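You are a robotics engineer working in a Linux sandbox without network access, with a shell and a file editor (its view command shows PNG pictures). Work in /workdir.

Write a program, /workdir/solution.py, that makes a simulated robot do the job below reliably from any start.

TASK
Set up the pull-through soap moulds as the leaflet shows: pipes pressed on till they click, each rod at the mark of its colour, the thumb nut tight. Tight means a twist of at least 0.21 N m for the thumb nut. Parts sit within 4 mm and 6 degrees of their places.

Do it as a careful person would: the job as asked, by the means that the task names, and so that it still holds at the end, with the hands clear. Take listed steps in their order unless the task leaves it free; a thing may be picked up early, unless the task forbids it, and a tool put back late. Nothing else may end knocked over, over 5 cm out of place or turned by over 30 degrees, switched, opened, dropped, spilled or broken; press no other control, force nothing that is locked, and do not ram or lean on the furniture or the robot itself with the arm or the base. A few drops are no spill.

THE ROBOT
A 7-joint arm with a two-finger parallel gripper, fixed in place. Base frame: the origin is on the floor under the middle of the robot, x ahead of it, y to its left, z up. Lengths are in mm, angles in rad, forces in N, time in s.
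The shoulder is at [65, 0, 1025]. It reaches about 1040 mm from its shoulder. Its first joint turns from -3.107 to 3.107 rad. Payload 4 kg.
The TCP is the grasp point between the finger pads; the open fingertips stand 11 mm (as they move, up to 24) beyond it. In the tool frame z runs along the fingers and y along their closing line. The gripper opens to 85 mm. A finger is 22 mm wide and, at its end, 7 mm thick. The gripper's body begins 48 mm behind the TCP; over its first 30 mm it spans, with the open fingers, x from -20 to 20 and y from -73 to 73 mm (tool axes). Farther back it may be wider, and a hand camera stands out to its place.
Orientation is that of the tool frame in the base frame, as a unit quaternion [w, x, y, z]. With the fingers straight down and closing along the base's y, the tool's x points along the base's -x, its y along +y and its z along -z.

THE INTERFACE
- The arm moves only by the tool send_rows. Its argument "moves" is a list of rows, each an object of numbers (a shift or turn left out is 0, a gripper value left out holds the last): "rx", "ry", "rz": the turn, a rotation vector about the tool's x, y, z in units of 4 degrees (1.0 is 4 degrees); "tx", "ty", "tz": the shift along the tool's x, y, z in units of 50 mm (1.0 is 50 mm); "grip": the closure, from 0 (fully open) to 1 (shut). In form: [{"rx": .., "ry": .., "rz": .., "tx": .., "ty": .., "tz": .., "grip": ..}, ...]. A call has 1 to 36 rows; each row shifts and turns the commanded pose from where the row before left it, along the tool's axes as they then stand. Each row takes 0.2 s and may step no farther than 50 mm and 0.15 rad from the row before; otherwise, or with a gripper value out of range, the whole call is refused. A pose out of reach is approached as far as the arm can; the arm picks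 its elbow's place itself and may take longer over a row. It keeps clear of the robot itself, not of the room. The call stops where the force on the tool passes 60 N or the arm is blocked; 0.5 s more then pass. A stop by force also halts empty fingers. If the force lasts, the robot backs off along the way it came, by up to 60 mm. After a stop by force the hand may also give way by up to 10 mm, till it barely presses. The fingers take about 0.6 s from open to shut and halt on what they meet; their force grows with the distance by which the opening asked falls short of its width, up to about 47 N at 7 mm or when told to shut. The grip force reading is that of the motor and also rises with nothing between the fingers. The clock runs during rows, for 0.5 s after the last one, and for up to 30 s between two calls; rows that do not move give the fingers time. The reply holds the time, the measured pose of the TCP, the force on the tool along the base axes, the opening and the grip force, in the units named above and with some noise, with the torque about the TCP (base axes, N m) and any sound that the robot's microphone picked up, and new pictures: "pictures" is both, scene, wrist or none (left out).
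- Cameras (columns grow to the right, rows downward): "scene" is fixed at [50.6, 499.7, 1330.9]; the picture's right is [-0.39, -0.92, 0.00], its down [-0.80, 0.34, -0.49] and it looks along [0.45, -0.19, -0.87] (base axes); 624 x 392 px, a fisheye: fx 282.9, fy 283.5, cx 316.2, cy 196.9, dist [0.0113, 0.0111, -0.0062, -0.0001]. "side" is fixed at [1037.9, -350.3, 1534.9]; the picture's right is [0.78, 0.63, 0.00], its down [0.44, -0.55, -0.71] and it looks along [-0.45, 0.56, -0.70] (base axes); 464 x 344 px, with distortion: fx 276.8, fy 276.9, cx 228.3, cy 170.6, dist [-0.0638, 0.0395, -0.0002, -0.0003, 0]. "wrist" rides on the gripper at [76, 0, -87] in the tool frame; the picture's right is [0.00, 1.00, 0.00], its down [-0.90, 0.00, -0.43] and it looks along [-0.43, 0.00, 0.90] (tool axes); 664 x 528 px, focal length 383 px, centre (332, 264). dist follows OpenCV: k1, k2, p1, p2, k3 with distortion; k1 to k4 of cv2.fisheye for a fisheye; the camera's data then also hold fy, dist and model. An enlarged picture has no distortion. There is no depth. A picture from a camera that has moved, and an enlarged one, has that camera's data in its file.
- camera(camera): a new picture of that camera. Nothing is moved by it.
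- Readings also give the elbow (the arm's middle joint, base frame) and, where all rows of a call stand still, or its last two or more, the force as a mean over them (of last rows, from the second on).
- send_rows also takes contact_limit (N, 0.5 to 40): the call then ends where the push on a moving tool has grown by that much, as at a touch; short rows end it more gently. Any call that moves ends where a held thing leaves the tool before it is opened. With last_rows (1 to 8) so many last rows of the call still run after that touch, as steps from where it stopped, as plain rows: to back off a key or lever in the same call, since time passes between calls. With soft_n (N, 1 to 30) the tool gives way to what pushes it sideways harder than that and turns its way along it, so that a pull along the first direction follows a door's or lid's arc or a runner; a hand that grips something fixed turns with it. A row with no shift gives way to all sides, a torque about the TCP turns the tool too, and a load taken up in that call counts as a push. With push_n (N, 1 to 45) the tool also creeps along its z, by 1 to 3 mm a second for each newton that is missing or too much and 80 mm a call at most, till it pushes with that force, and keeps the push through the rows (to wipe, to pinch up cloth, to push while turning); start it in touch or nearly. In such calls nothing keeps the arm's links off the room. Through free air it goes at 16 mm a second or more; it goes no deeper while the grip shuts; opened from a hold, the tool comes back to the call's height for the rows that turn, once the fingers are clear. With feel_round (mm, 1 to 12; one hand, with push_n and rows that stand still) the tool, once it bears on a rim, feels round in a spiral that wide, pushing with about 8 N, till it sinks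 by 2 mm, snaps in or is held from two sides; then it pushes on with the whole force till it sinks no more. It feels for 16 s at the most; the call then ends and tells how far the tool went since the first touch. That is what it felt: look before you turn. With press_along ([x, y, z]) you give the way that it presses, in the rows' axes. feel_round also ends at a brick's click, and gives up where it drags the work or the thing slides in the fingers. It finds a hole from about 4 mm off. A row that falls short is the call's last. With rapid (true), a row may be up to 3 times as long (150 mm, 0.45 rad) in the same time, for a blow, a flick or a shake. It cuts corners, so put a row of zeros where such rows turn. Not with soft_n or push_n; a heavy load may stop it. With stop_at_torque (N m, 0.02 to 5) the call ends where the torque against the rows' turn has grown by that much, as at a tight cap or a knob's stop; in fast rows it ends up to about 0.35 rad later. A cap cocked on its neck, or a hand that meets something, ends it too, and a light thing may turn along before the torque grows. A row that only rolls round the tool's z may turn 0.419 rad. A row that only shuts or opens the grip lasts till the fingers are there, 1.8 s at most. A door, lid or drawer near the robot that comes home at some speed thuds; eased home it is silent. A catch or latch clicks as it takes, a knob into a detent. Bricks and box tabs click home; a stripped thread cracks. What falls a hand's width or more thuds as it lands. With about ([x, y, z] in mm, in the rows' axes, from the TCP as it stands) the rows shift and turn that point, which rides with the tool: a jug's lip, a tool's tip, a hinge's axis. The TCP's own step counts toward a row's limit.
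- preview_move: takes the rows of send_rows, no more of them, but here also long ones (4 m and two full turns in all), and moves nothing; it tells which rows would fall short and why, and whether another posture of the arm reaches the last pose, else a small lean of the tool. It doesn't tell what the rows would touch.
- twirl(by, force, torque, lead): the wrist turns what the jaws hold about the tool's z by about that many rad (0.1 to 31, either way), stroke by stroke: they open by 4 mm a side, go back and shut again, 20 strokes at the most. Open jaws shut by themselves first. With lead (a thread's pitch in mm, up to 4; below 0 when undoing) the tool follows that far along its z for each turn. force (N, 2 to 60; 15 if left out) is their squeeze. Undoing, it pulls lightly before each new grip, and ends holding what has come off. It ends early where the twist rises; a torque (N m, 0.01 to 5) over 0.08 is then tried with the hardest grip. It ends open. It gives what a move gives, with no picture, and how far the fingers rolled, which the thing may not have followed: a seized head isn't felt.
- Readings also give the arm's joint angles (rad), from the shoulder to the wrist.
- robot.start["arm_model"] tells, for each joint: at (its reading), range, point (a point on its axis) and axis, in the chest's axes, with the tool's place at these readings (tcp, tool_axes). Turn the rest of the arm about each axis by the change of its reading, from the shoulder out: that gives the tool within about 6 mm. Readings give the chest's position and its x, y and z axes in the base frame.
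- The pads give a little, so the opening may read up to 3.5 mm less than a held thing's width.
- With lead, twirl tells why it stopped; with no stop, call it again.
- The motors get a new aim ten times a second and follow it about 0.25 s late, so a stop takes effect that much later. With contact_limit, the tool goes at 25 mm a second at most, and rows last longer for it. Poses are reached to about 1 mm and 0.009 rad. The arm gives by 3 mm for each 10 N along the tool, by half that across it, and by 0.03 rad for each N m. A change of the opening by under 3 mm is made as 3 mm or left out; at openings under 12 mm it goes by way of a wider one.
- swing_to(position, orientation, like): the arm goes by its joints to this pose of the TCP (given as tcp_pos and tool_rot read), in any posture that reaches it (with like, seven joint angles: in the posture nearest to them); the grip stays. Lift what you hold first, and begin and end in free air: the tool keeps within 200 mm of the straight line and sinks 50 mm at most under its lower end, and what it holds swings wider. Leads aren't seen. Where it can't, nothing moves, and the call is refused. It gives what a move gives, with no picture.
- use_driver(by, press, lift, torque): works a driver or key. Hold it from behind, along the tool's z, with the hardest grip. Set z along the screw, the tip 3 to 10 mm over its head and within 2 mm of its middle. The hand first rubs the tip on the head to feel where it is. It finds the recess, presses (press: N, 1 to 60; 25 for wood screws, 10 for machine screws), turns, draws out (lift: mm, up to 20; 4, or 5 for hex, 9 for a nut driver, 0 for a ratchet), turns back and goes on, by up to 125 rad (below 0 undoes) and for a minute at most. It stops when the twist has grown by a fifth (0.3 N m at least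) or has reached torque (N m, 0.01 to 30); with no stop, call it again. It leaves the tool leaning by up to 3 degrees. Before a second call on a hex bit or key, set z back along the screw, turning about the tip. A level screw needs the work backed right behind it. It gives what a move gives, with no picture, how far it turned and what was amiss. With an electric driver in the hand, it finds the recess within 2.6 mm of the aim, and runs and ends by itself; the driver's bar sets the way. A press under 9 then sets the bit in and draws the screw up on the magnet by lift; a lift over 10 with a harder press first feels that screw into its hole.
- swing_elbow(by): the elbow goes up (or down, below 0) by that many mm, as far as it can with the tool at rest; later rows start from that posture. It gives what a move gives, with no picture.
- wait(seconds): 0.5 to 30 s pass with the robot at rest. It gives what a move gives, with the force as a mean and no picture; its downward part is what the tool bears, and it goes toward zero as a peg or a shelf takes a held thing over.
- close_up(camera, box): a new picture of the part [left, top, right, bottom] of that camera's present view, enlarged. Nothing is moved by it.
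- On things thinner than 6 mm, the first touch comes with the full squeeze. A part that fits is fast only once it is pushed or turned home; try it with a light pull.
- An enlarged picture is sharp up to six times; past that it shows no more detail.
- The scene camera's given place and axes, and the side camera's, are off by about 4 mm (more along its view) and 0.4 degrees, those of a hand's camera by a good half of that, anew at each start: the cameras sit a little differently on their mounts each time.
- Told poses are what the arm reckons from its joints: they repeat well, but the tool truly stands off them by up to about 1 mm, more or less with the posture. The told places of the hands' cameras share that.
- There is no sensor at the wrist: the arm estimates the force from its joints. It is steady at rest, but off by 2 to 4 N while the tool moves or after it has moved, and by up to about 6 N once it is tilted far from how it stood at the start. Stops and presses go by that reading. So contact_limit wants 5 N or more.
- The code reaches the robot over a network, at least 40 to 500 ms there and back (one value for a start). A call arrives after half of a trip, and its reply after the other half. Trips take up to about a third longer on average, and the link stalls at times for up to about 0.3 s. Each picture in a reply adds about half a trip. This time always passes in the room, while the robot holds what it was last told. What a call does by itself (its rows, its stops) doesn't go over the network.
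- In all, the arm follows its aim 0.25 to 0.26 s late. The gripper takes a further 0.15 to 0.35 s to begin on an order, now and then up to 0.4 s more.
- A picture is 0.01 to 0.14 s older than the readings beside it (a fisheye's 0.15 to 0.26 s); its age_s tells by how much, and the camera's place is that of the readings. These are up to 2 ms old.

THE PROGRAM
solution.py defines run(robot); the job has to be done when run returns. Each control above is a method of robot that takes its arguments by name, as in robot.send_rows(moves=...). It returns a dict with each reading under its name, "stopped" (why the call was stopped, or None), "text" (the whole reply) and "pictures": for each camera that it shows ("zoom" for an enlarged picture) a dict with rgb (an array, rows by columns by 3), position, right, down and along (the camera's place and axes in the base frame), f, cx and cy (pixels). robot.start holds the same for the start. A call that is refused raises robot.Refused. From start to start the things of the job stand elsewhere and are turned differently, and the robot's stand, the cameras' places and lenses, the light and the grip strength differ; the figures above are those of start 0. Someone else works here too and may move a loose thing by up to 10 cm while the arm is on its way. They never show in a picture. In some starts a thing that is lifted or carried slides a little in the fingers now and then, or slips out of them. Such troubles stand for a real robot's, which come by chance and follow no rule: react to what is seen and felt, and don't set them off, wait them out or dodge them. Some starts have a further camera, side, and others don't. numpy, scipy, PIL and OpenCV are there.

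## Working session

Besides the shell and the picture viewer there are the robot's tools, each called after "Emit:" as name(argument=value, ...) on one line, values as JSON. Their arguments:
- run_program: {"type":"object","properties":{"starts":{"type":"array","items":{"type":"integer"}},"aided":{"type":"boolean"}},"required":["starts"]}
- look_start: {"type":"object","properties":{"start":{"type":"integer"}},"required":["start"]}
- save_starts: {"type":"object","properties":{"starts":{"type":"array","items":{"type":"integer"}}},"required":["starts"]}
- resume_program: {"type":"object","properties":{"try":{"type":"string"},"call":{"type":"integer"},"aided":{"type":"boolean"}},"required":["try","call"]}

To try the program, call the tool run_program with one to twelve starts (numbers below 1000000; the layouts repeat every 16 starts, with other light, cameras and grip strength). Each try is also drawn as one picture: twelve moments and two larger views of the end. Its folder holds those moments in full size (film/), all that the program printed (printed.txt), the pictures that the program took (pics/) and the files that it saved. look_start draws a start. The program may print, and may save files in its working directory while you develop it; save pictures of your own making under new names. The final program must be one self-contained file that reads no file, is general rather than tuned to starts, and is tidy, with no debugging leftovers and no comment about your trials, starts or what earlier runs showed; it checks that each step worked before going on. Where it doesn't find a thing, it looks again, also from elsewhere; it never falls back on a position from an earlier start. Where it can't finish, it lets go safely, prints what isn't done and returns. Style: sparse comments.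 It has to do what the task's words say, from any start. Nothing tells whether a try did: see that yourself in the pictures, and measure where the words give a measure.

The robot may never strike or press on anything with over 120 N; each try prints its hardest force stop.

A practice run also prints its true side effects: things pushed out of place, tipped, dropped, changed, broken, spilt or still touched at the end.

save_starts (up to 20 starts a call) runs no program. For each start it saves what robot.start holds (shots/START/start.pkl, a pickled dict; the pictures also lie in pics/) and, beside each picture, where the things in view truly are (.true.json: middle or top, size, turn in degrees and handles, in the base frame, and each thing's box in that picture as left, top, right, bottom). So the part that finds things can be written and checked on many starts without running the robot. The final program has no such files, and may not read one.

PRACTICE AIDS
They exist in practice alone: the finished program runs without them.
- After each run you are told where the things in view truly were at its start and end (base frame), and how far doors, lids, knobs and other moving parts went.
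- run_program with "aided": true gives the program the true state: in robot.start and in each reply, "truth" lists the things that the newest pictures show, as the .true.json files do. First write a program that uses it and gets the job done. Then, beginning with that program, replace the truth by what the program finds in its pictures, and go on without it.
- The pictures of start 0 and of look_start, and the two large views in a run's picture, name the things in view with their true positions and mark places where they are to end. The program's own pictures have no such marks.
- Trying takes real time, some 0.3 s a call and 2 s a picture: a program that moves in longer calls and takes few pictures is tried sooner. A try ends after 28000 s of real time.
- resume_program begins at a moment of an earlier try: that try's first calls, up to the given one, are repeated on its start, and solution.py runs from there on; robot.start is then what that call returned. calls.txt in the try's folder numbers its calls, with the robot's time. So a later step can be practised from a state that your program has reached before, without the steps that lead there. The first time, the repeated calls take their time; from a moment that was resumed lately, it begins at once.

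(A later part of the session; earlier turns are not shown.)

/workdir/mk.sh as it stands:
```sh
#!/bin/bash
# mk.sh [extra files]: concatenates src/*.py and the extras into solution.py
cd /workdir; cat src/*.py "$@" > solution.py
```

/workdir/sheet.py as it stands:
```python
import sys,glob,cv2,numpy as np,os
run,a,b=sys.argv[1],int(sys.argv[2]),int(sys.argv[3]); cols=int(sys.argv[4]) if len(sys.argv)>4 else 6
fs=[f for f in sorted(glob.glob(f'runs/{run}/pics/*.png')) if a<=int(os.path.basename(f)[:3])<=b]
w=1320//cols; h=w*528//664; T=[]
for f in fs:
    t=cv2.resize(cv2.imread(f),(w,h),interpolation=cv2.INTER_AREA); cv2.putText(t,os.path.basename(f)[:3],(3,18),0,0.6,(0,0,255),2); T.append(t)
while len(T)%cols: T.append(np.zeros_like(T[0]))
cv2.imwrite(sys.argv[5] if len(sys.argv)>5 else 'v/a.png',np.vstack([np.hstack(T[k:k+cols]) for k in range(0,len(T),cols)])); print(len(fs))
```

Emit:
run_program(starts=[151,152,153,154,155,156,157,158,159,160,161,162])

```text
start 151: the program ran to its end; ended at 1111 s after 463 calls; force stops 0; side effects: none; picture: runs/037_start151/film.png
truly, at the start (base frame, mm): column stand middle [548.0, 0.0, 832.0], turned -149.0 degrees; pipe bung middle [350.0, 122.0, 755.0], turned -21.0 degrees; pipe bung middle [568.0, 471.0, 755.0], turned -108.0 degrees; pipe bung middle [430.0, 472.0, 755.0], turned -33.0 degrees; pink pull rod middle [574.0, -352.0, 822.0], turned 27.0 degrees; green pull rod middle [575.0, -235.0, 822.0], turned -82.0 degrees; brown pull rod middle [587.0, -539.0, 755.0], turned -137.0 degrees; three-armed yoke middle [443.0, -314.0, 764.0], turned -82.0 degrees; clear pipe middle [452.0, 214.0, 776.0], turned -156.0 degrees; clear pipe middle [496.0, 325.0, 808.0], turned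 -90.0 degrees; clear pipe middle [627.0, 371.0, 776.0], turned -105.0 degrees; thumb nut middle [383.0, -444.0, 758.0], turned -3.0 degrees; pipe board middle [496.0, 275.0, 744.0], turned -90.0 degrees
truly, at the end (base frame, mm): column stand middle [548.0, 0.0, 832.0], turned -149.0 degrees; pipe bung middle [576.0, 50.0, 773.0], turned -23.0 degrees; pipe bung middle [491.0, -1.0, 773.0], turned -104.0 degrees; pipe bung middle [578.0, -50.0, 773.0], turned -100.0 degrees; pink pull rod middle [577.0, -49.0, 862.0], turned 64.0 degrees; green pull rod middle [576.0, 51.0, 862.0], turned -55.0 degrees; brown pull rod middle [491.0, -2.0, 862.0], turned -124.0 degrees; three-armed yoke middle [557.0, 17.0, 902.0], turned -29.0 degrees; clear pipe middle [578.0, -50.0, 836.0], turned -163.0 degrees; clear pipe middle [576.0, 50.0, 836.0], turned -114.0 degrees; clear pipe middle [491.0, -1.0, 836.0], turned 100.0 degrees; thumb nut middle [548.0, 0.0, 918.0], turned 34.0 degrees; pull-through mould leaflet middle [863.0, -20.0, 873.0], turned -105.0 degrees
the pipe is not where it was
Done: pipes clicked on, rods at their marks, yoke on, thumb nut tight.

start 152: the program ran to its end; ended at 1007 s after 442 calls; force stops 0; side effects: none; picture: runs/037_start152/film.png
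truly, at the start (base frame, mm): column stand middle [530.0, -106.0, 832.0], turned -7.0 degrees; pipe bung middle [441.0, 157.0, 763.0], turned 36.0 degrees; pipe bung middle [529.0, 385.0, 755.0], turned -50.0 degrees; pipe bung middle [310.0, -11.0, 755.0], turned -146.0 degrees; pink pull rod middle [579.0, -394.0, 822.0], turned -114.0 degrees; green pull rod middle [549.0, -305.0, 822.0], turned -91.0 degrees; brown pull rod middle [538.0, -471.0, 822.0], turned -79.0 degrees; three-armed yoke middle [407.0, -363.0, 764.0], turned -91.0 degrees; clear pipe middle [374.0, 357.0, 774.0], turned 28.0 degrees; clear pipe middle [437.0, 287.0, 808.0], turned -94.0 degrees; clear pipe middle [559.0, 172.0, 776.0], turned 37.0 degrees; thumb nut middle [398.0, -508.0, 753.0], turned -173.0 degrees; pipe board middle [434.0, 237.0, 744.0], turned -94.0 degrees
truly, at the end (base frame, mm): column stand middle [530.0, -106.0, 832.0], turned -7.0 degrees; pipe bung middle [576.0, -140.0, 773.0], turned -66.0 degrees; pipe bung middle [536.0, -48.0, 773.0], turned -52.0 degrees; pipe bung middle [477.0, -128.0, 773.0], turned 91.0 degrees; pink pull rod middle [535.0, -48.0, 862.0], turned -82.0 degrees; green pull rod middle [477.0, -129.0, 862.0], turned -78.0 degrees; brown pull rod middle [576.0, -141.0, 862.0], turned -59.0 degrees; three-armed yoke middle [545.0, -117.0, 902.0], turned -126.0 degrees; clear pipe middle [576.0, -140.0, 836.0], turned 56.0 degrees; clear pipe middle [536.0, -48.0, 836.0], turned 180.0 degrees; clear pipe middle [477.0, -128.0, 836.0], turned 46.0 degrees; thumb nut middle [530.0, -106.0, 918.0], turned -175.0 degrees; pull-through mould leaflet middle [764.0, -124.0, 873.0], turned -91.0 degrees
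Done: pipes clicked on, rods at their marks, yoke on, thumb nut tight.

start 153: the program ran to its end; ended at 1578 s after 769 calls; force stops 0; side effects: none; picture: runs/037_start153/film.png
truly, at the start (base frame, mm): column stand middle [525.0, 17.0, 832.0], turned 111.0 degrees; pipe bung middle [320.0, 78.0, 755.0], turned 142.0 degrees; pipe bung middle [314.0, -37.0, 755.0], turned 147.0 degrees; pipe bung middle [598.0, 450.0, 755.0], turned 29.0 degrees; pink pull rod middle [677.0, -331.0, 814.0], turned -80.0 degrees; green pull rod middle [545.0, -106.0, 770.0], turned -7.0 degrees; brown pull rod middle [543.0, -538.0, 755.0], turned 143.0 degrees; three-armed yoke middle [396.0, -310.0, 764.0], turned -90.0 degrees; clear pipe middle [277.0, 357.0, 768.0], turned 80.0 degrees; clear pipe middle [408.0, 326.0, 776.0], turned -154.0 degrees; clear pipe middle [545.0, 234.0, 776.0], turned 178.0 degrees; thumb nut middle [417.0, -400.0, 758.0], turned -90.0 degrees; pull rod board middle [437.0, -325.0, 749.0], turned -90.0 degrees; pull-through mould leaflet middle [815.0, -57.0, 873.0], turned -83.0 degrees
truly, at the end (base frame, mm): column stand middle [525.0, 17.0, 832.0], turned 111.0 degrees; pipe bung middle [471.0, -4.0, 773.0], turned -13.0 degrees; pipe bung middle [570.0, -20.0, 773.0], turned 163.0 degrees; pipe bung middle [534.0, 74.0, 773.0], turned 23.0 degrees; pink pull rod middle [470.0, -3.0, 862.0], turned -57.0 degrees; green pull rod middle [570.0, -21.0, 862.0], turned -35.0 degrees; brown pull rod middle [534.0, 73.0, 862.0], turned -67.0 degrees; three-armed yoke middle [540.0, 4.0, 902.0], turned -129.0 degrees; clear pipe middle [471.0, -4.0, 836.0], turned -106.0 degrees; clear pipe middle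 [570.0, -20.0, 836.0], turned 35.0 degrees; clear pipe middle [534.0, 74.0, 836.0], turned -134.0 degrees; thumb nut middle [525.0, 17.0, 918.0], turned -62.0 degrees; pull-through mould leaflet middle [815.0, -57.0, 873.0], turned -83.0 degrees; pipe board middle [446.0, 275.0, 744.0], turned -90.0 degrees
the yoke is not where it was
the bung lies otherwise than it seemed
the pipe has slipped out of the fingers
the pipe has slipped out of the fingers
the pipe is not where it was
the pipe has slipped out of the fingers
the brown rod is not where it was
the green rod would not go in
Done: pipes clicked on, rods at their marks, yoke on, thumb nut tight.

start 154: the program ran to its end; ended at 831 s after 411 calls; force stops 0; side effects: none; picture: runs/037_start154/film.png
truly, at the start (base frame, mm): column stand middle [445.0, 359.0, 832.0], turned -140.0 degrees; pipe bung middle [306.0, 210.0, 755.0], turned 38.0 degrees; pipe bung middle [-29.0, 587.0, 755.0], turned 150.0 degrees; pipe bung middle [15.0, 666.0, 755.0], turned -30.0 degrees; pink pull rod middle [769.0, 285.0, 814.0], turned 34.0 degrees; green pull rod middle [585.0, 239.0, 822.0], turned 170.0 degrees; brown pull rod middle [742.0, 118.0, 822.0], turned -130.0 degrees; three-armed yoke middle [552.0, 83.0, 764.0], turned -43.0 degrees; clear pipe middle [180.0, 389.0, 773.0], turned 16.0 degrees; clear pipe middle [121.0, 580.0, 808.0], turned -45.0 degrees; clear pipe middle [202.0, 570.0, 775.0], turned -140.0 degrees; thumb nut middle [690.0, 5.0, 750.0], turned 65.0 degrees; pull-through mould leaflet middle [597.0, 615.0, 873.0], turned -60.0 degrees; pull rod board middle [591.0, 102.0, 749.0], turned -43.0 degrees
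truly, at the end (base frame, mm): column stand middle [445.0, 360.0, 832.0], turned -140.0 degrees; pipe bung middle [465.0, 413.0, 773.0], turned 21.0 degrees; pipe bung middle [389.0, 350.0, 773.0], turned -178.0 degrees; pipe bung middle [483.0, 315.0, 773.0], turned -133.0 degrees; pink pull rod middle [484.0, 316.0, 862.0], turned 51.0 degrees; green pull rod middle [465.0, 414.0, 862.0], turned -172.0 degrees; brown pull rod middle [388.0, 350.0, 862.0], turned -92.0 degrees; three-armed yoke middle [452.0, 378.0, 902.0], turned -20.0 degrees; clear pipe middle [389.0, 350.0, 836.0], turned -85.0 degrees; clear pipe middle [465.0, 413.0, 836.0], turned -84.0 degrees; clear pipe middle [483.0, 315.0, 836.0], turned 140.0 degrees; thumb nut middle [445.0, 360.0, 918.0], turned 111.0 degrees; pull-through mould leaflet middle [597.0, 615.0, 873.0], turned -60.0 degrees
Done: pipes clicked on, rods at their marks, yoke on, thumb nut tight.

start 155: the program ran to its end; ended at 1341 s after 557 calls; force stops 0; side effects: none; picture: runs/037_start155/film.png
truly, at the start (base frame, mm): column stand middle [410.0, 371.0, 832.0], turned 34.0 degrees; pipe bung middle [321.0, 215.0, 755.0], turned 134.0 degrees; pipe bung middle [177.0, 331.0, 755.0], turned -96.0 degrees; pipe bung middle [192.0, 611.0, 763.0], turned 115.0 degrees; pink pull rod middle [753.0, 359.0, 814.0], turned 4.0 degrees; green pull rod middle [480.0, 313.0, 770.0], turned -128.0 degrees; brown pull rod middle [797.0, 17.0, 755.0], turned -143.0 degrees; three-armed yoke middle [531.0, 94.0, 764.0], turned -46.0 degrees; clear pipe middle [100.0, 459.0, 776.0], turned -57.0 degrees; clear pipe middle [111.0, 571.0, 808.0], turned -47.0 degrees; clear pipe middle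 [131.0, 684.0, 773.0], turned 39.0 degrees; thumb nut middle [642.0, -50.0, 750.0], turned 158.0 degrees; pull rod board middle [570.0, 111.0, 749.0], turned -46.0 degrees; pull-through mould leaflet middle [598.0, 621.0, 873.0], turned -31.0 degrees
truly, at the end (base frame, mm): column stand middle [410.0, 371.0, 832.0], turned 34.0 degrees; pipe bung middle [384.0, 319.0, 773.0], turned 26.0 degrees; pipe bung middle [378.0, 419.0, 773.0], turned -82.0 degrees; pipe bung middle [467.0, 375.0, 773.0], turned -177.0 degrees; pink pull rod middle [378.0, 418.0, 862.0], turned 39.0 degrees; green pull rod middle [383.0, 318.0, 862.0], turned -117.0 degrees; brown pull rod middle [468.0, 374.0, 862.0], turned 50.0 degrees; three-armed yoke middle [429.0, 372.0, 902.0], turned -86.0 degrees; clear pipe middle [378.0, 419.0, 836.0], turned -24.0 degrees; clear pipe middle [467.0, 375.0, 836.0], turned -97.0 degrees; clear pipe middle [384.0, 319.0, 836.0], turned -82.0 degrees; thumb nut middle [410.0, 371.0, 918.0], turned -168.0 degrees; pull-through mould leaflet middle [598.0, 621.0, 873.0], turned -31.0 degrees
the pipe has slipped out of the fingers
the pink rod would not go in
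Done: pipes clicked on, rods at their marks, yoke on, thumb nut tight.

start 156: the program ran to its end; ended at 934 s after 416 calls; force stops 0; side effects: none; picture: runs/037_start156/film.png
truly, at the start (base frame, mm): column stand middle [505.0, 320.0, 832.0], turned -153.0 degrees; pipe bung middle [374.0, 139.0, 755.0], turned -94.0 degrees; pipe bung middle [263.0, 286.0, 755.0], turned -155.0 degrees; pipe bung middle [430.0, 543.0, 755.0], turned 91.0 degrees; pink pull rod middle [712.0, 132.0, 822.0], turned -42.0 degrees; green pull rod middle [639.0, 172.0, 822.0], turned -174.0 degrees; brown pull rod middle [796.0, 93.0, 822.0], turned 143.0 degrees; three-armed yoke middle [607.0, 38.0, 764.0], turned -42.0 degrees; clear pipe middle [28.0, 556.0, 768.0], turned -36.0 degrees; clear pipe middle [192.0, 510.0, 808.0], turned -45.0 degrees; clear pipe middle [291.0, 573.0, 776.0], turned -68.0 degrees; thumb nut middle [768.0, -26.0, 750.0], turned 138.0 degrees; pull rod board middle [645.0, 58.0, 749.0], turned -42.0 degrees
truly, at the end (base frame, mm): column stand middle [505.0, 320.0, 832.0], turned -153.0 degrees; pipe bung middle [532.0, 268.0, 773.0], turned -130.0 degrees; pipe bung middle [447.0, 322.0, 773.0], turned -80.0 degrees; pipe bung middle [536.0, 369.0, 773.0], turned 140.0 degrees; pink pull rod middle [532.0, 267.0, 862.0], turned -24.0 degrees; green pull rod middle [536.0, 368.0, 862.0], turned -158.0 degrees; brown pull rod middle [447.0, 321.0, 862.0], turned 179.0 degrees; three-armed yoke middle [515.0, 335.0, 902.0], turned -33.0 degrees; clear pipe middle [532.0, 268.0, 836.0], turned -34.0 degrees; clear pipe middle [536.0, 369.0, 836.0], turned -77.0 degrees; clear pipe middle [447.0, 322.0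, 836.0], turned -148.0 degrees; thumb nut middle [505.0, 320.0, 918.0], turned -169.0 degrees; pull-through mould leaflet middle [697.0, 519.0, 873.0], turned -43.0 degrees
Done: pipes clicked on, rods at their marks, yoke on, thumb nut tight.

start 157: the program ran to its end; ended at 860 s after 416 calls; force stops 0; side effects: none; picture: runs/037_start157/film.png
truly, at the start (base frame, mm): column stand middle [454.0, 16.0, 832.0], turned -167.0 degrees; pipe bung middle [371.0, 197.0, 759.0], turned 92.0 degrees; pipe bung middle [279.0, 486.0, 755.0], turned -108.0 degrees; pipe bung middle [273.0, 156.0, 755.0], turned -69.0 degrees; pink pull rod middle [476.0, -329.0, 822.0], turned 140.0 degrees; green pull rod middle [531.0, -152.0, 814.0], turned -93.0 degrees; brown pull rod middle [443.0, -446.0, 822.0], turned -4.0 degrees; three-armed yoke middle [346.0, -306.0, 764.0], turned -101.0 degrees; clear pipe middle [326.0, 280.0, 776.0], turned -169.0 degrees; clear pipe middle [396.0, 375.0, 808.0], turned -90.0 degrees; clear pipe middle [650.0, 355.0, 768.0], turned -150.0 degrees; thumb nut middle [350.0, -398.0, 758.0], turned -101.0 degrees; pipe board middle [396.0, 325.0, 744.0], turned -90.0 degrees; pull-through mould leaflet middle [762.0, 52.0, 873.0], turned -88.0 degrees
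truly, at the end (base frame, mm): column stand middle [454.0, 16.0, 832.0], turned -167.0 degrees; pipe bung middle [399.0, 32.0, 773.0], turned -128.0 degrees; pipe bung middle [496.0, 56.0, 773.0], turned -87.0 degrees; pipe bung middle [468.0, -40.0, 773.0], turned -107.0 degrees; pink pull rod middle [467.0, -40.0, 862.0], turned 172.0 degrees; green pull rod middle [496.0, 56.0, 862.0], turned -67.0 degrees; brown pull rod middle [399.0, 32.0, 862.0], turned 48.0 degrees; three-armed yoke middle [468.0, 29.0, 902.0], turned -47.0 degrees; clear pipe middle [468.0, -40.0, 836.0], turned 137.0 degrees; clear pipe middle [496.0, 56.0, 836.0], turned -125.0 degrees; clear pipe middle [399.0, 32.0, 836.0], turned 152.0 degrees; thumb nut middle [454.0, 16.0, 918.0], turned -87.0 degrees; pull-through mould leaflet middle [762.0, 52.0, 873.0], turned -88.0 degrees
Done: pipes clicked on, rods at their marks, yoke on, thumb nut tight.

start 158: the program ran to its end; ended at 1309 s after 607 calls; force stops 0; side effects: none; picture: runs/037_start158/film.png
truly, at the start (base frame, mm): column stand middle [470.0, -96.0, 832.0], turned 10.0 degrees; pipe bung middle [243.0, 65.0, 759.0], turned 98.0 degrees; pipe bung middle [251.0, -41.0, 755.0], turned -97.0 degrees; pipe bung middle [499.0, 182.0, 763.0], turned 173.0 degrees; pink pull rod middle [491.0, -433.0, 822.0], turned -94.0 degrees; green pull rod middle [475.0, -328.0, 822.0], turned -173.0 degrees; brown pull rod middle [466.0, -654.0, 755.0], turned -173.0 degrees; three-armed yoke middle [351.0, -408.0, 764.0], turned -94.0 degrees; clear pipe middle [311.0, 258.0, 775.0], turned 125.0 degrees; clear pipe middle [403.0, 228.0, 808.0], turned -93.0 degrees; clear pipe middle [498.0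, 265.0, 776.0], turned -135.0 degrees; thumb nut middle [303.0, -526.0, 758.0], turned 145.0 degrees; pull-through mould leaflet middle [767.0, -120.0, 873.0], turned -78.0 degrees; pipe board middle [401.0, 178.0, 744.0], turned -93.0 degrees
truly, at the end (base frame, mm): column stand middle [470.0, -96.0, 832.0], turned 10.0 degrees; pipe bung middle [425.0, -134.0, 773.0], turned 60.0 degrees; pipe bung middle [524.0, -116.0, 773.0], turned 13.0 degrees; pipe bung middle [461.0, -40.0, 773.0], turned 130.0 degrees; pink pull rod middle [460.0, -39.0, 862.0], turned -54.0 degrees; green pull rod middle [425.0, -134.0, 863.0], turned -154.0 degrees; brown pull rod middle [524.0, -115.0, 862.0], turned 142.0 degrees; three-armed yoke middle [467.0, -77.0, 902.0], turned 10.0 degrees; clear pipe middle [524.0, -116.0, 836.0], turned 173.0 degrees; clear pipe middle [461.0, -40.0, 836.0], turned -166.0 degrees; clear pipe middle [425.0, -134.0, 836.0], turned 179.0 degrees; thumb nut middle [470.0, -96.0, 918.0], turned 169.0 degrees; pull-through mould leaflet middle [767.0, -120.0, 873.0], turned -78.0 degrees
the brown rod is not where it was
Done: pipes clicked on, rods at their marks, yoke on, thumb nut tight.

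start 159: the program ran to its end; ended at 914 s after 449 calls; force stops 0; side effects: none; picture: runs/037_start159/film.png
truly, at the start (base frame, mm): column stand middle [523.0, -93.0, 832.0], turned -114.0 degrees; pipe bung middle [301.0, -86.0, 755.0], turned -111.0 degrees; pipe bung middle [515.0, 104.0, 760.0], turned -45.0 degrees; pipe bung middle [330.0, 147.0, 761.0], turned -18.0 degrees; pink pull rod middle [642.0, -381.0, 814.0], turned 6.0 degrees; green pull rod middle [540.0, -297.0, 822.0], turned -145.0 degrees; brown pull rod middle [560.0, -472.0, 822.0], turned 137.0 degrees; three-armed yoke middle [406.0, -362.0, 764.0], turned -92.0 degrees; clear pipe middle [364.0, 263.0, 776.0], turned 3.0 degrees; clear pipe middle [447.0, 287.0, 808.0], turned -102.0 degrees; clear pipe middle [551.0, 275.0, 776.0], turned -33.0 degrees; thumb nut middle [360.0, -518.0, 750.0], turned 88.0 degrees; pipe board middle [437.0, 238.0, 744.0], turned -102.0 degrees
truly, at the end (base frame, mm): column stand middle [523.0, -93.0, 832.0], turned -114.0 degrees; pipe bung middle [576.0, -116.0, 773.0], turned -163.0 degrees; pipe bung middle [476.0, -126.0, 773.0], turned -138.0 degrees; pipe bung middle [518.0, -35.0, 773.0], turned 14.0 degrees; pink pull rod middle [575.0, -115.0, 862.0], turned 24.0 degrees; green pull rod middle [517.0, -35.0, 862.0], turned -122.0 degrees; brown pull rod middle [475.0, -125.0, 862.0], turned 167.0 degrees; three-armed yoke middle [540.0, -100.0, 902.0], turned -114.0 degrees; clear pipe middle [576.0, -116.0, 836.0], turned -164.0 degrees; clear pipe middle [518.0, -35.0, 836.0], turned -178.0 degrees; clear pipe middle [476.0, -126.0, 836.0], turned -120.0 degrees; thumb nut middle [523.0,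 -93.0, 918.0], turned 105.0 degrees; pull-through mould leaflet middle [817.0, -120.0, 873.0], turned -80.0 degrees
Done: pipes clicked on, rods at their marks, yoke on, thumb nut tight.

start 160: the program ran to its end; ended at 1153 s after 518 calls; force stops 1, the hardest at 232 N; side effects: none; picture: runs/037_start160/film.png
truly, at the start (base frame, mm): column stand middle [515.0, 408.0, 832.0], turned -45.0 degrees; pipe bung middle [315.0, 345.0, 755.0], turned -38.0 degrees; pipe bung middle [386.0, 508.0, 755.0], turned 9.0 degrees; pipe bung middle [79.0, 642.0, 755.0], turned 13.0 degrees; pink pull rod middle [737.0, 154.0, 822.0], turned -50.0 degrees; green pull rod middle [693.0, 341.0, 814.0], turned 148.0 degrees; brown pull rod middle [860.0, -28.0, 755.0], turned -138.0 degrees; three-armed yoke middle [619.0, 74.0, 764.0], turned -50.0 degrees; clear pipe middle [212.0, 477.0, 776.0], turned 83.0 degrees; clear pipe middle [192.0, 580.0, 808.0], turned -45.0 degrees; clear pipe middle [292.0, 644.0, 776.0], turned -169.0 degrees; thumb nut middle [693.0, 19.0, 758.0], turned -50.0 degrees; pipe board middle [227.0, 545.0, 744.0], turned -45.0 degrees
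truly, at the end (base frame, mm): column stand middle [515.0, 408.0, 832.0], turned -45.0 degrees; pipe bung middle [530.0, 353.0, 773.0], turned -123.0 degrees; pipe bung middle [557.0, 448.0, 773.0], turned -42.0 degrees; pipe bung middle [459.0, 424.0, 773.0], turned -41.0 degrees; pink pull rod middle [557.0, 449.0, 862.0], turned -16.0 degrees; green pull rod middle [458.0, 423.0, 862.0], turned 157.0 degrees; brown pull rod middle [528.0, 352.0, 862.0], turned 8.0 degrees; three-armed yoke middle [529.0, 422.0, 902.0], turned -46.0 degrees; clear pipe middle [530.0, 353.0, 836.0], turned 159.0 degrees; clear pipe middle [557.0, 448.0, 836.0], turned -84.0 degrees; clear pipe middle [459.0, 424.0, 836.0], turned -104.0 degrees; thumb nut middle [515.0, 408.0, 918.0], turned -29.0 degrees; pull-through mould leaflet middle [722.0, 561.0, 873.0], turned -36.0 degrees
the fingers missed the bung
the bung is not where it was
the pipe is not where it was
Done: pipes clicked on, rods at their marks, yoke on, thumb nut tight.

start 161: the program ran to its end; ended at 1190 s after 537 calls; force stops 0; side effects: none; picture: runs/037_start161/film.png
truly, at the start (base frame, mm): column stand middle [490.0, 79.0, 832.0], turned -98.0 degrees; pipe bung middle [442.0, 557.0, 755.0], turned -86.0 degrees; pipe bung middle [322.0, 195.0, 755.0], turned 173.0 degrees; pipe bung middle [398.0, 288.0, 763.0], turned 79.0 degrees; pink pull rod middle [481.0, -228.0, 822.0], turned 36.0 degrees; green pull rod middle [443.0, 0.0, 770.0], turned -31.0 degrees; brown pull rod middle [520.0, -296.0, 822.0], turned -89.0 degrees; three-armed yoke middle [355.0, -218.0, 764.0], turned -79.0 degrees; clear pipe middle [313.0, 494.0, 772.0], turned 159.0 degrees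; clear pipe middle [396.0, 425.0, 808.0], turned -90.0 degrees; clear pipe middle [597.0, 483.0, 768.0], turned -154.0 degrees; thumb nut middle [333.0, -362.0, 753.0], turned -80.0 degrees; pull-through mould leaflet middle [759.0, 41.0, 873.0], turned -87.0 degrees; pull rod board middle [398.0, -226.0, 749.0], turned -79.0 degrees
truly, at the end (base frame, mm): column stand middle [490.0, 79.0, 832.0], turned -98.0 degrees; pipe bung middle [455.0, 34.0, 773.0], turned 132.0 degrees; pipe bung middle [469.0, 132.0, 773.0], turned -156.0 degrees; pipe bung middle [547.0, 71.0, 773.0], turned -22.0 degrees; pink pull rod middle [547.0, 71.0, 862.0], turned 64.0 degrees; green pull rod middle [469.0, 133.0, 862.0], turned -84.0 degrees; brown pull rod middle [454.0, 34.0, 862.0], turned -52.0 degrees; three-armed yoke middle [509.0, 76.0, 902.0], turned -98.0 degrees; clear pipe middle [547.0, 71.0, 836.0], turned -39.0 degrees; clear pipe middle [469.0, 132.0, 836.0], turned -164.0 degrees; clear pipe middle [455.0, 34.0, 836.0], turned 177.0 degrees; thumb nut middle [490.0, 79.0, 918.0], turned -10.0 degrees; pull-through mould leaflet middle [759.0, 41.0, 873.0], turned -87.0 degrees
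the yoke is not where it was
the pipe is not where it was
the green rod is not where it was
the nut has slipped out of the fingers
Done: pipes clicked on, rods at their marks, yoke on, thumb nut tight.

start 162: the program ran to its end; ended at 1017 s after 451 calls; force stops 0; side effects: none; picture: runs/037_start162/film.png
truly, at the start (base frame, mm): column stand middle [546.0, 70.0, 832.0], turned -90.0 degrees; pipe bung middle [542.0, 228.0, 755.0], turned 28.0 degrees; pipe bung middle [432.0, 547.0, 755.0], turned -146.0 degrees; pipe bung middle [337.0, 175.0, 755.0], turned 57.0 degrees; pink pull rod middle [700.0, -212.0, 755.0], turned -47.0 degrees; green pull rod middle [539.0, -82.0, 814.0], turned -83.0 degrees; brown pull rod middle [539.0, -319.0, 822.0], turned -92.0 degrees; three-armed yoke middle [401.0, -225.0, 764.0], turned -92.0 degrees; clear pipe middle [319.0, 409.0, 776.0], turned -40.0 degrees; clear pipe middle [446.0, 425.0, 808.0], turned -90.0 degrees; clear pipe middle [572.0, 331.0, 776.0], turned 132.0 degrees; thumb nut middle [490.0, -415.0, 750.0], turned 175.0 degrees; pull rod board middle [441.0, -241.0, 749.0], turned -92.0 degrees; face cloth middle [740.0, -439.0, 747.0], its own corners [[729.0, -490.0, 748.0], [896.0, -577.0, 764.0], [654.0, -415.0, 748.0], [617.0, -280.0, 743.0]], 61% lying open
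truly, at the end (base frame, mm): column stand middle [546.0, 70.0, 832.0], turned -90.0 degrees; pipe bung middle [604.0, 70.0, 773.0], turned 29.0 degrees; pipe bung middle [517.0, 20.0, 773.0], turned -2.0 degrees; pipe bung middle [517.0, 120.0, 773.0], turned 102.0 degrees; pink pull rod middle [603.0, 70.0, 862.0], turned 135.0 degrees; green pull rod middle [517.0, 119.0, 862.0], turned -69.0 degrees; brown pull rod middle [516.0, 20.0, 862.0], turned -62.0 degrees; three-armed yoke middle [564.0, 70.0, 902.0], turned -90.0 degrees; clear pipe middle [517.0, 20.0, 836.0], turned 166.0 degrees; clear pipe middle [604.0, 70.0, 836.0], turned -123.0 degrees; clear pipe middle [517.0, 120.0, 836.0], turned 66.0 degrees; thumb nut middle [546.0, 70.0, 918.0], turned -150.0 degrees; pull-through mould leaflet middle [822.0, 104.0, 873.0], turned -83.0 degrees
Done: pipes clicked on, rods at their marks, yoke on, thumb nut tight.
```

```bash
cd /workdir && cmp solution.py sol_036.py && sed -n 30,185p runs/037_start160/calls.txt | awk '{printf "%s %s %s %s| ", $1,$2,$4,$5}'; echo; grep -i -n "stop" runs/037_start160/calls.txt | head; python3 sheet.py 037_start160 36 185 6 v/a.png
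```

```text
30 106.4 camera | 31 110.2 swing_to | 32 114.0 swing_to | 33 114.2 camera | 34 120.1 swing_to | 35 120.3 camera | 36 122.0 send_rows | 37 125.9 swing_to | 38 126.2 camera | 39 128.1 send_rows | 40 128.3 camera | 41 130.0 send_rows | 42 131.1 send_rows | 43 134.3 send_rows | 44 136.3 send_rows | 45 138.3 send_rows | 46 138.5 close_up | 47 140.7 send_rows | 48 142.8 swing_to | 49 144.8 swing_to | 50 145.1 camera | 51 148.1 send_rows | 52 148.3 camera | 53 148.9 close_up | 54 151.2 send_rows | 55 151.5 close_up | 56 153.3 send_rows | 57 156.4 send_rows | 58 158.2 send_rows | 59 160.4 send_rows | 60 160.6 camera | 61 162.5 send_rows | 62 163.9 send_rows | 63 166.8 swing_to | 64 167.1 camera | 65 169.0 send_rows | 66 169.2 camera | 67 170.9 send_rows | 68 172.0 send_rows | 69 175.1 send_rows | 70 177.0 send_rows | 71 178.9 send_rows | 72 179.2 close_up | 73 182.5 send_rows | 74 184.0 swing_to | 75 186.4 swing_to | 76 188.1 swing_to | 77 188.3 camera | 78 190.9 send_rows | 79 191.2 camera | 80 191.7 close_up | 81 194.2 send_rows | 82 194.4 close_up | 83 196.2 send_rows | 84 199.6 send_rows | 85 200.7 send_rows | 86 202.9 send_rows | 87 203.1 camera | 88 205.1 send_rows | 89 207.2 send_rows | 90 209.6 swing_to | 91 209.8 camera | 92 211.8 send_rows | 93 212.0 camera | 94 213.7 send_rows | 95 214.7 send_rows | 96 218.0 send_rows | 97 219.8 send_rows | 98 221.3 send_rows | 99 223.5 send_rows | 100 225.3 send_rows | 101 226.8 send_rows | 102 228.3 swing_to | 103 228.6 camera | 104 231.7 swing_to | 105 231.9 camera | 106 235.1 swing_to | 107 239.0 swing_to | 108 239.2 camera | 109 243.8 swing_to | 110 244.1 camera | 111 250.7 send_rows | 112 253.9 swing_to | 113 254.2 camera | 114 256.9 send_rows | 115 257.1 camera | 116 258.8 send_rows | 117 259.7 send_rows | 118 262.9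 send_rows | 119 264.8 send_rows | 120 266.7 send_rows | 121 266.9 close_up | 122 269.4 send_rows | 123 272.0 swing_to | 124 274.6 swing_to | 125 274.8 camera | 126 278.1 send_rows | 127 278.3 camera | 128 278.9 close_up | 129 281.2 send_rows | 130 281.5 close_up | 131 283.3 send_rows | 132 286.8 send_rows | 133 288.1 send_rows | 134 290.5 send_rows | 135 290.9 camera | 136 292.6 send_rows | 137 294.8 send_rows | 138 299.2 swing_to | 139 299.4 camera | 140 300.8 send_rows | 141 301.0 camera | 142 302.7 send_rows | 143 303.8 send_rows | 144 307.9 send_rows | 145 309.8 send_rows | 146 311.9 send_rows | 147 312.1 close_up | 148 314.1 send_rows | 149 315.7 swing_to | 150 317.2 swing_to | 151 319.5 swing_to | 152 319.8 camera | 153 322.2 send_rows | 154 322.4 camera | 155 323.0 close_up | 156 325.3 send_rows | 157 325.5 close_up | 158 327.2 send_rows | 159 330.7 send_rows | 160 332.3 send_rows | 161 335.2 send_rows | 162 336.2 send_rows | 163 339.1 send_rows | 164 340.2 send_rows | 165 343.1 send_rows | 166 344.1 send_rows | 167 347.0 send_rows | 168 348.0 send_rows | 169 349.4 send_rows | 170 351.6 send_rows | 171 351.8 camera | 172 353.6 send_rows | 173 354.8 send_rows | 174 359.4 swing_to | 175 359.6 camera | 176 364.8 swing_to | 177 365.1 camera | 178 369.8 swing_to | 179 377.4 swing_to | 180 377.6 camera | 181 383.6 swing_to | 182 383.9 camera | 183 389.2 send_rows | 184 394.4 swing_to | 185 394.7 camera | 
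40
```

View /workdir/v/a.png

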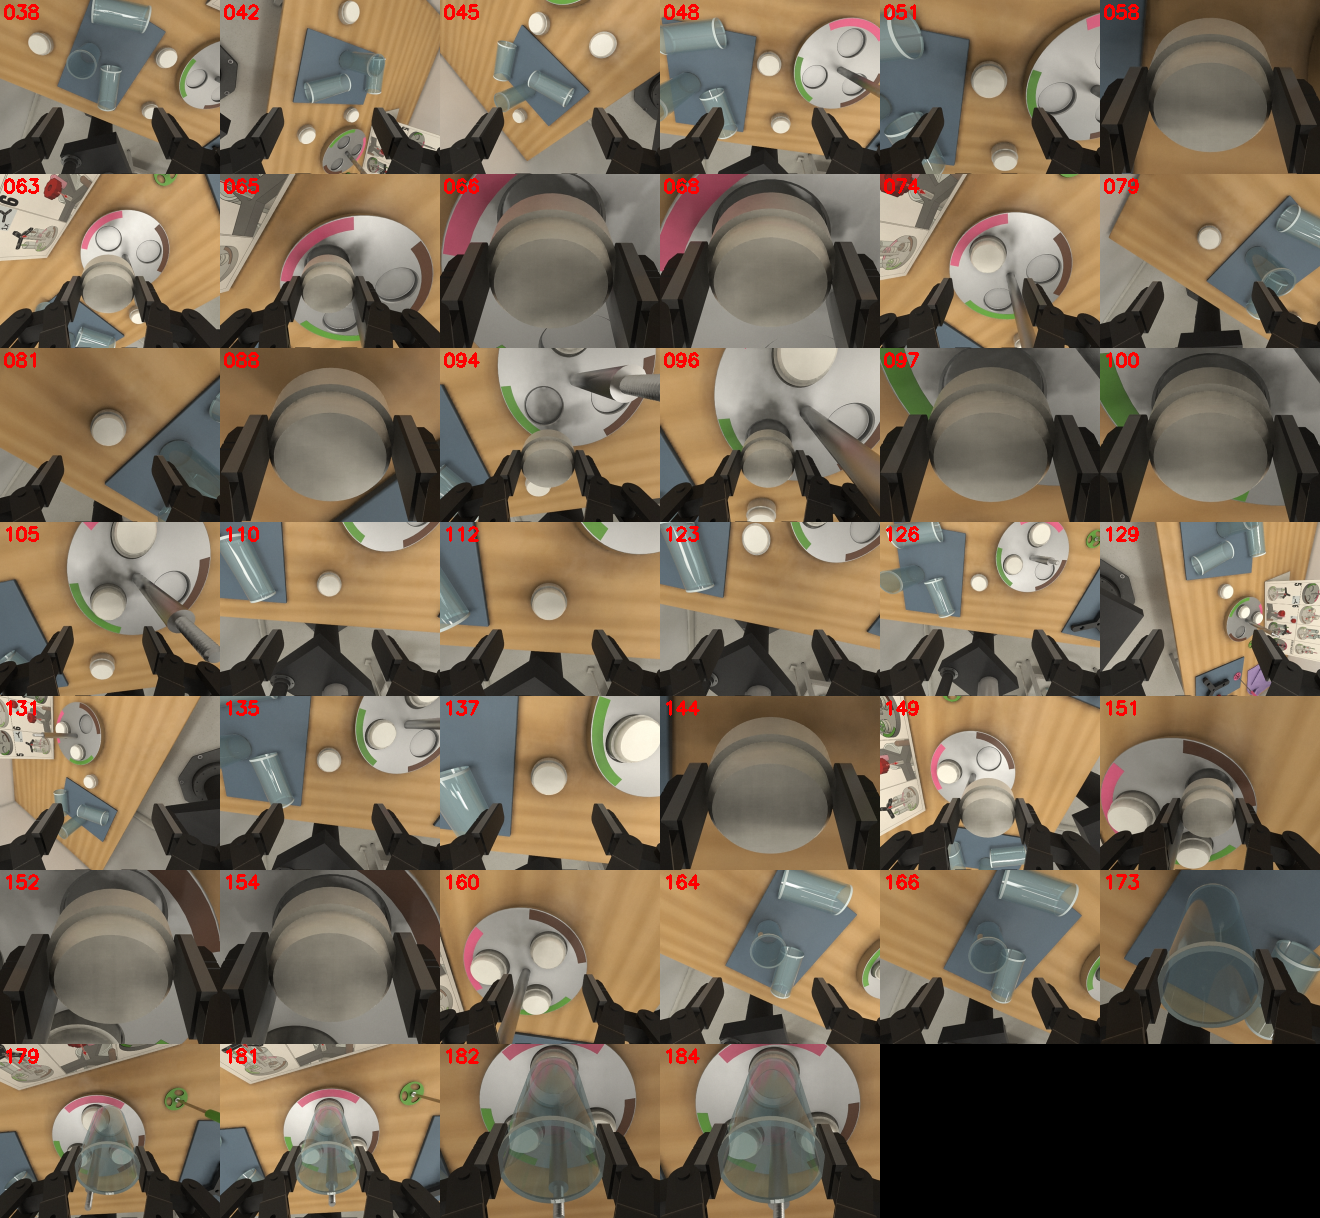

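```bash
cd /workdir && (sed -n 1,29p runs/037_start160/calls.txt; sed -n 185,520p runs/037_start160/calls.txt) | awk '{n=$4; sub("send_rows","r",n); sub("swing_to","S",n); sub("camera","CAM",n); sub("close_up","Z",n); d=$2-p; p=$2; if (n=="CAM"||n=="Z") printf "%s@%s ", n,$1; else printf "%s%.1f ", n,d}'; echo; ls runs/037_start160/film
```

```text
CAM@1 r1.7 S6.7 CAM@4 S1.8 CAM@6 S2.0 CAM@8 S3.9 CAM@10 S6.8 CAM@12 S4.5 CAM@14 S1.9 CAM@16 S17.0 Z@18 S3.8 Z@20 S4.8 Z@22 S2.9 Z@24 S4.9 Z@26 S3.7 Z@28 S36.2 CAM@185 r2.0 CAM@187 r1.8 r1.1 r3.4 r1.9 r1.9 Z@193 r1.9 S3.1 S3.1 S3.4 S4.9 CAM@199 r1.3 Z@201 r2.2 Z@203 r1.9 r3.1 r1.3 r2.2 CAM@208 r1.7 r1.4 S7.6 CAM@212 r1.3 CAM@214 r1.7 r1.0 r3.1 r1.9 r1.9 Z@220 r1.3 S1.6 S1.4 CAM@224 r2.2 CAM@226 Z@227 r2.3 Z@229 r1.7 r3.1 r1.4 r3.0 r0.9 r3.0 r0.9 r3.0 r0.9 r1.8 r2.3 CAM@241 r1.8 S2.6 CAM@244 r1.8 CAM@246 r1.7 r0.9 r3.4 r2.2 r2.0 Z@252 r2.7 S3.4 S3.3 CAM@256 r1.5 Z@258 r2.3 Z@260 r1.7 r3.0 r1.3 r2.2 CAM@265 r1.8 r1.6 S7.1 CAM@269 r2.2 CAM@271 r1.7 r1.0 r3.3 r1.9 r2.0 Z@277 r1.5 S5.4 S5.5 CAM@281 r1.3 Z@283 r2.2 Z@285 r1.9 r2.5 r1.3 r2.2 CAM@290 r1.5 r1.4 S7.6 CAM@294 r1.3 CAM@296 r1.6 r1.0 r3.3 r1.9 r2.1 Z@302 r1.4 S2.1 CAM@305 r2.4 CAM@307 Z@308 r2.3 Z@310 r1.7 r3.2 r1.3 r2.9 r1.0 r3.0 r0.9 r3.0 r0.9 r1.9 r2.2 CAM@322 r1.8 S2.8 CAM@325 r2.0 CAM@327 r1.6 r1.0 r3.1 r1.8 r2.0 Z@333 r1.8 S2.1 S1.9 S1.3 CAM@338 r2.0 CAM@340 Z@341 r2.1 Z@343 r1.7 r3.2 r6.1 r1.4 r2.1 CAM@349 r1.9 S1.7 CAM@352 r1.3 CAM@354 r1.7 r1.0 r3.3 r1.4 r1.9 Z@360 r3.0 S2.2 S2.4 CAM@364 r1.5 CAM@366 Z@367 r2.3 Z@369 r1.8 r3.6 r5.9 r1.8 r2.9 CAM@375 r1.7 S3.5 CAM@378 r2.0 CAM@380 r1.8 r1.1 r3.5 r1.5 r2.0 Z@386 r1.8 S3.0 S3.1 S3.0 S3.0 CAM@392 r1.2 Z@394 r2.1 Z@396 r1.7 r2.6 r1.3 r2.2 CAM@401 r2.0 r1.6 S13.9 CAM@405 r2.9 CAM@407 r1.9 r0.9 r3.3 r1.4 r2.0 Z@413 r2.0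 S3.8 S2.5 S2.6 S3.1 CAM@419 r1.3 Z@421 r2.1 Z@423 r2.0 r2.7 r1.4 r2.9 CAM@428 r2.4 r1.6 S3.3 CAM@432 r1.3 CAM@434 r2.1 r0.9 r3.2 r1.4 r1.9 Z@440 r1.5 S1.6 S1.9 CAM@444 r2.5 CAM@446 Z@447 r2.4 Z@449 r1.8 r3.2 r5.9 r1.4 r2.1 CAM@455 r1.8 S2.7 CAM@458 r1.9 CAM@460 r1.8 r0.9 r3.3 r1.4 r1.9 Z@466 r1.9 S2.2 S2.1 S1.5 CAM@471 CAM@472 Z@473 r2.3 Z@475 r2.6 r4.1 r3.0 r1.3 r2.2 CAM@481 r2.2 S2.7 CAM@484 r1.8 CAM@486 r1.8 r1.1 r3.2 r1.4 r1.9 Z@492 r2.1 S2.2 S1.5 S1.8 CAM@497 r2.4 CAM@499 Z@500 r2.4 Z@502 r1.8 r3.2 r1.3 twirl50.7 r5.9 twirl51.3 r6.0 twirl51.3 r6.0 twirl16.6 twirl12.2 r0.9 r2.4 CAM@516 r2.3 r1.4 
00_0s.png
01_29s.png
02_120s.png
03_153s.png
04_218s.png
05_272s.png
06_384s.png
07_475s.png
08_657s.png
09_810s.png
10_1054s.png
11_1153s.png
```

View /workdir/runs/037_start160/film.png

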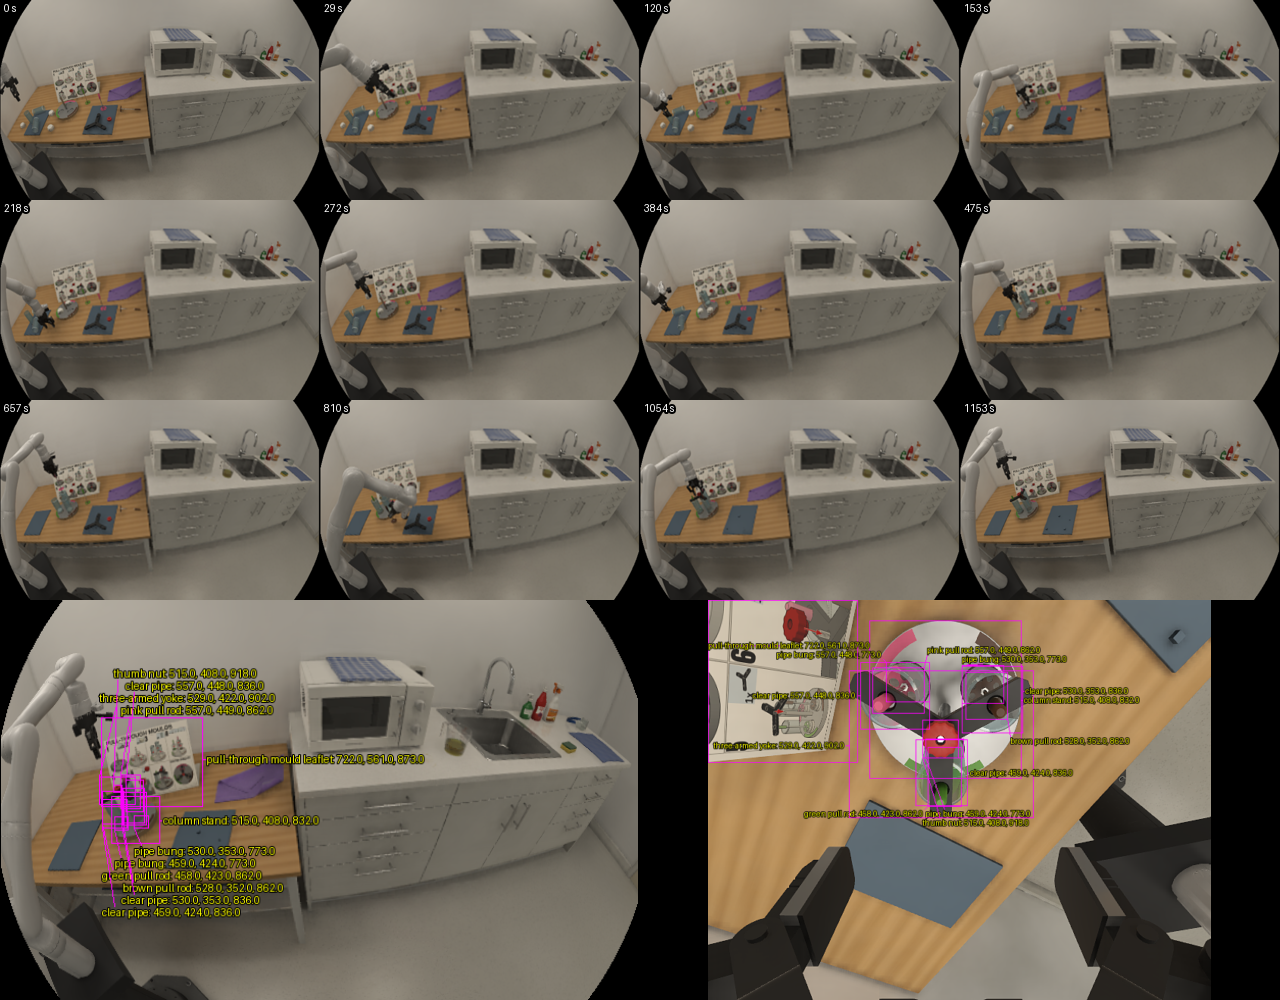

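```bash
cd /workdir && sh mk.sh dev.py && cat lg.sh
```

```text
#!/bin/bash
# lg.sh run[_startN] from to [pattern to leave out]
f=$(ls -d runs/$1* | head -1)/log.txt
awk -v a=$2 -v b=$3 '$1>=a && $1<=b' $f | grep -v -E "${4:-XXXX}" | cut -c1-200
```

Emit:
run_program(starts=[160], aided=true)

```text
start 160: the program ran to its end; ended at 1102 s after 500 calls; force stops 0; side effects: none; picture: runs/038_start160/film.png
truly, at the start (base frame, mm): column stand middle [515.0, 408.0, 832.0], turned -45.0 degrees; pipe bung middle [315.0, 345.0, 755.0], turned -38.0 degrees; pipe bung middle [386.0, 508.0, 755.0], turned 9.0 degrees; pipe bung middle [79.0, 642.0, 755.0], turned 13.0 degrees; pink pull rod middle [737.0, 154.0, 822.0], turned -50.0 degrees; green pull rod middle [693.0, 341.0, 814.0], turned 148.0 degrees; brown pull rod middle [860.0, -28.0, 755.0], turned -138.0 degrees; three-armed yoke middle [619.0, 74.0, 764.0], turned -50.0 degrees; clear pipe middle [212.0, 477.0, 776.0], turned 83.0 degrees; clear pipe middle [192.0, 580.0, 808.0], turned -45.0 degrees; clear pipe middle [292.0, 644.0, 776.0], turned -169.0 degrees; thumb nut middle [693.0, 19.0, 758.0], turned -50.0 degrees; pipe board middle [227.0, 545.0, 744.0], turned -45.0 degrees
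truly, at the end (base frame, mm): column stand middle [515.0, 408.0, 832.0], turned -45.0 degrees; pipe bung middle [529.0, 352.0, 773.0], turned -125.0 degrees; pipe bung middle [556.0, 449.0, 773.0], turned 39.0 degrees; pipe bung middle [459.0, 424.0, 773.0], turned 37.0 degrees; pink pull rod middle [555.0, 448.0, 862.0], turned -21.0 degrees; green pull rod middle [459.0, 424.0, 862.0], turned 169.0 degrees; brown pull rod middle [528.0, 353.0, 862.0], turned 2.0 degrees; three-armed yoke middle [528.0, 422.0, 902.0], turned -46.0 degrees; clear pipe middle [529.0, 352.0, 836.0], turned 52.0 degrees; clear pipe middle [556.0, 449.0, 836.0], turned -84.0 degrees; clear pipe middle [459.0, 424.0, 836.0], turned -105.0 degrees; thumb nut middle [515.0, 408.0, 918.0], turned -30.0 degrees; pull-through mould leaflet middle [722.0, 561.0, 873.0], turned -36.0 degrees
pipe moved? | Done: pipes clicked on, rods at their marks, yoke on, thumb nut tight.
```

```bash
cd /workdir && cat > probe.py <<'E'
def run(robot):
    print(robot.start["text"].replace("\n", " | ")[:700])
E
cp probe.py solution.py
```

```text
(no output)
```

Emit:
resume_program(try="037_start160", call=374)

```text
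start 160: the program ran to its end; ended at 721 s after 0 calls; force stops 1, the hardest at 232 N; side effects: none; picture: runs/039_start160/film.png
truly, at the start (base frame, mm): column stand middle [515.0, 408.0, 832.0], turned -45.0 degrees; pipe bung middle [315.0, 345.0, 755.0], turned -38.0 degrees; pipe bung middle [386.0, 508.0, 755.0], turned 9.0 degrees; pipe bung middle [79.0, 642.0, 755.0], turned 13.0 degrees; pink pull rod middle [737.0, 154.0, 822.0], turned -50.0 degrees; green pull rod middle [693.0, 341.0, 814.0], turned 148.0 degrees; brown pull rod middle [860.0, -28.0, 755.0], turned -138.0 degrees; three-armed yoke middle [619.0, 74.0, 764.0], turned -50.0 degrees; clear pipe middle [212.0, 477.0, 776.0], turned 83.0 degrees; clear pipe middle [192.0, 580.0, 808.0], turned -45.0 degrees; clear pipe middle [292.0, 644.0, 776.0], turned -169.0 degrees; thumb nut middle [693.0, 19.0, 758.0], turned -50.0 degrees; pipe board middle [227.0, 545.0, 744.0], turned -45.0 degrees
truly, at the end (base frame, mm): column stand middle [515.0, 408.0, 832.0], turned -45.0 degrees; pipe bung middle [530.0, 353.0, 773.0], turned -123.0 degrees; pipe bung middle [557.0, 448.0, 773.0], turned -42.0 degrees; pipe bung middle [459.0, 424.0, 773.0], turned -41.0 degrees; pink pull rod middle [557.0, 449.0, 862.0], turned -16.0 degrees; green pull rod middle [458.0, 423.0, 862.0], turned 157.0 degrees; brown pull rod middle [860.0, -28.0, 755.0], turned -138.0 degrees; three-armed yoke middle [619.0, 74.0, 764.0], turned -50.0 degrees; clear pipe middle [530.0, 353.0, 836.0], turned 159.0 degrees; clear pipe middle [557.0, 448.0, 836.0], turned -84.0 degrees; clear pipe middle [459.0, 424.0, 836.0], turned -104.0 degrees; thumb nut middle [693.0, 19.0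, 758.0], turned -50.0 degrees; pull-through mould leaflet middle [722.0, 561.0, 873.0], turned -36.0 degrees; pipe board middle [227.0, 545.0, 744.0], turned -45.0 degrees
t: 720.7 | tcp_pos: [447.9, 412.6, 1003.0] | tool_rot: [-0.032, 0.924, 0.374, 0.076] | wrist_force: [1.5, -0.5, 0.0] | wrist_torque: [0.14, 0.27, 0.13] | grip_width: 25.2 | grasp_force: 0.0 | joint angles: [0.791, 0.529, -0.045, 1.3, 0.033, 1.148, -0.068] | elbow: [213.0, 147.1, 1388.1] | joints allow a turn about the tool's z of: [3.665, -3.665] | chest position: [-0.1, -0.2, 1024.8] | chest axes: [[1.0, 0.0, 0.0], [0.0, 1.0, 0.0], [0.0, 0.0, 1.0]] | stops so far: 1, the hardest at 232 N
```

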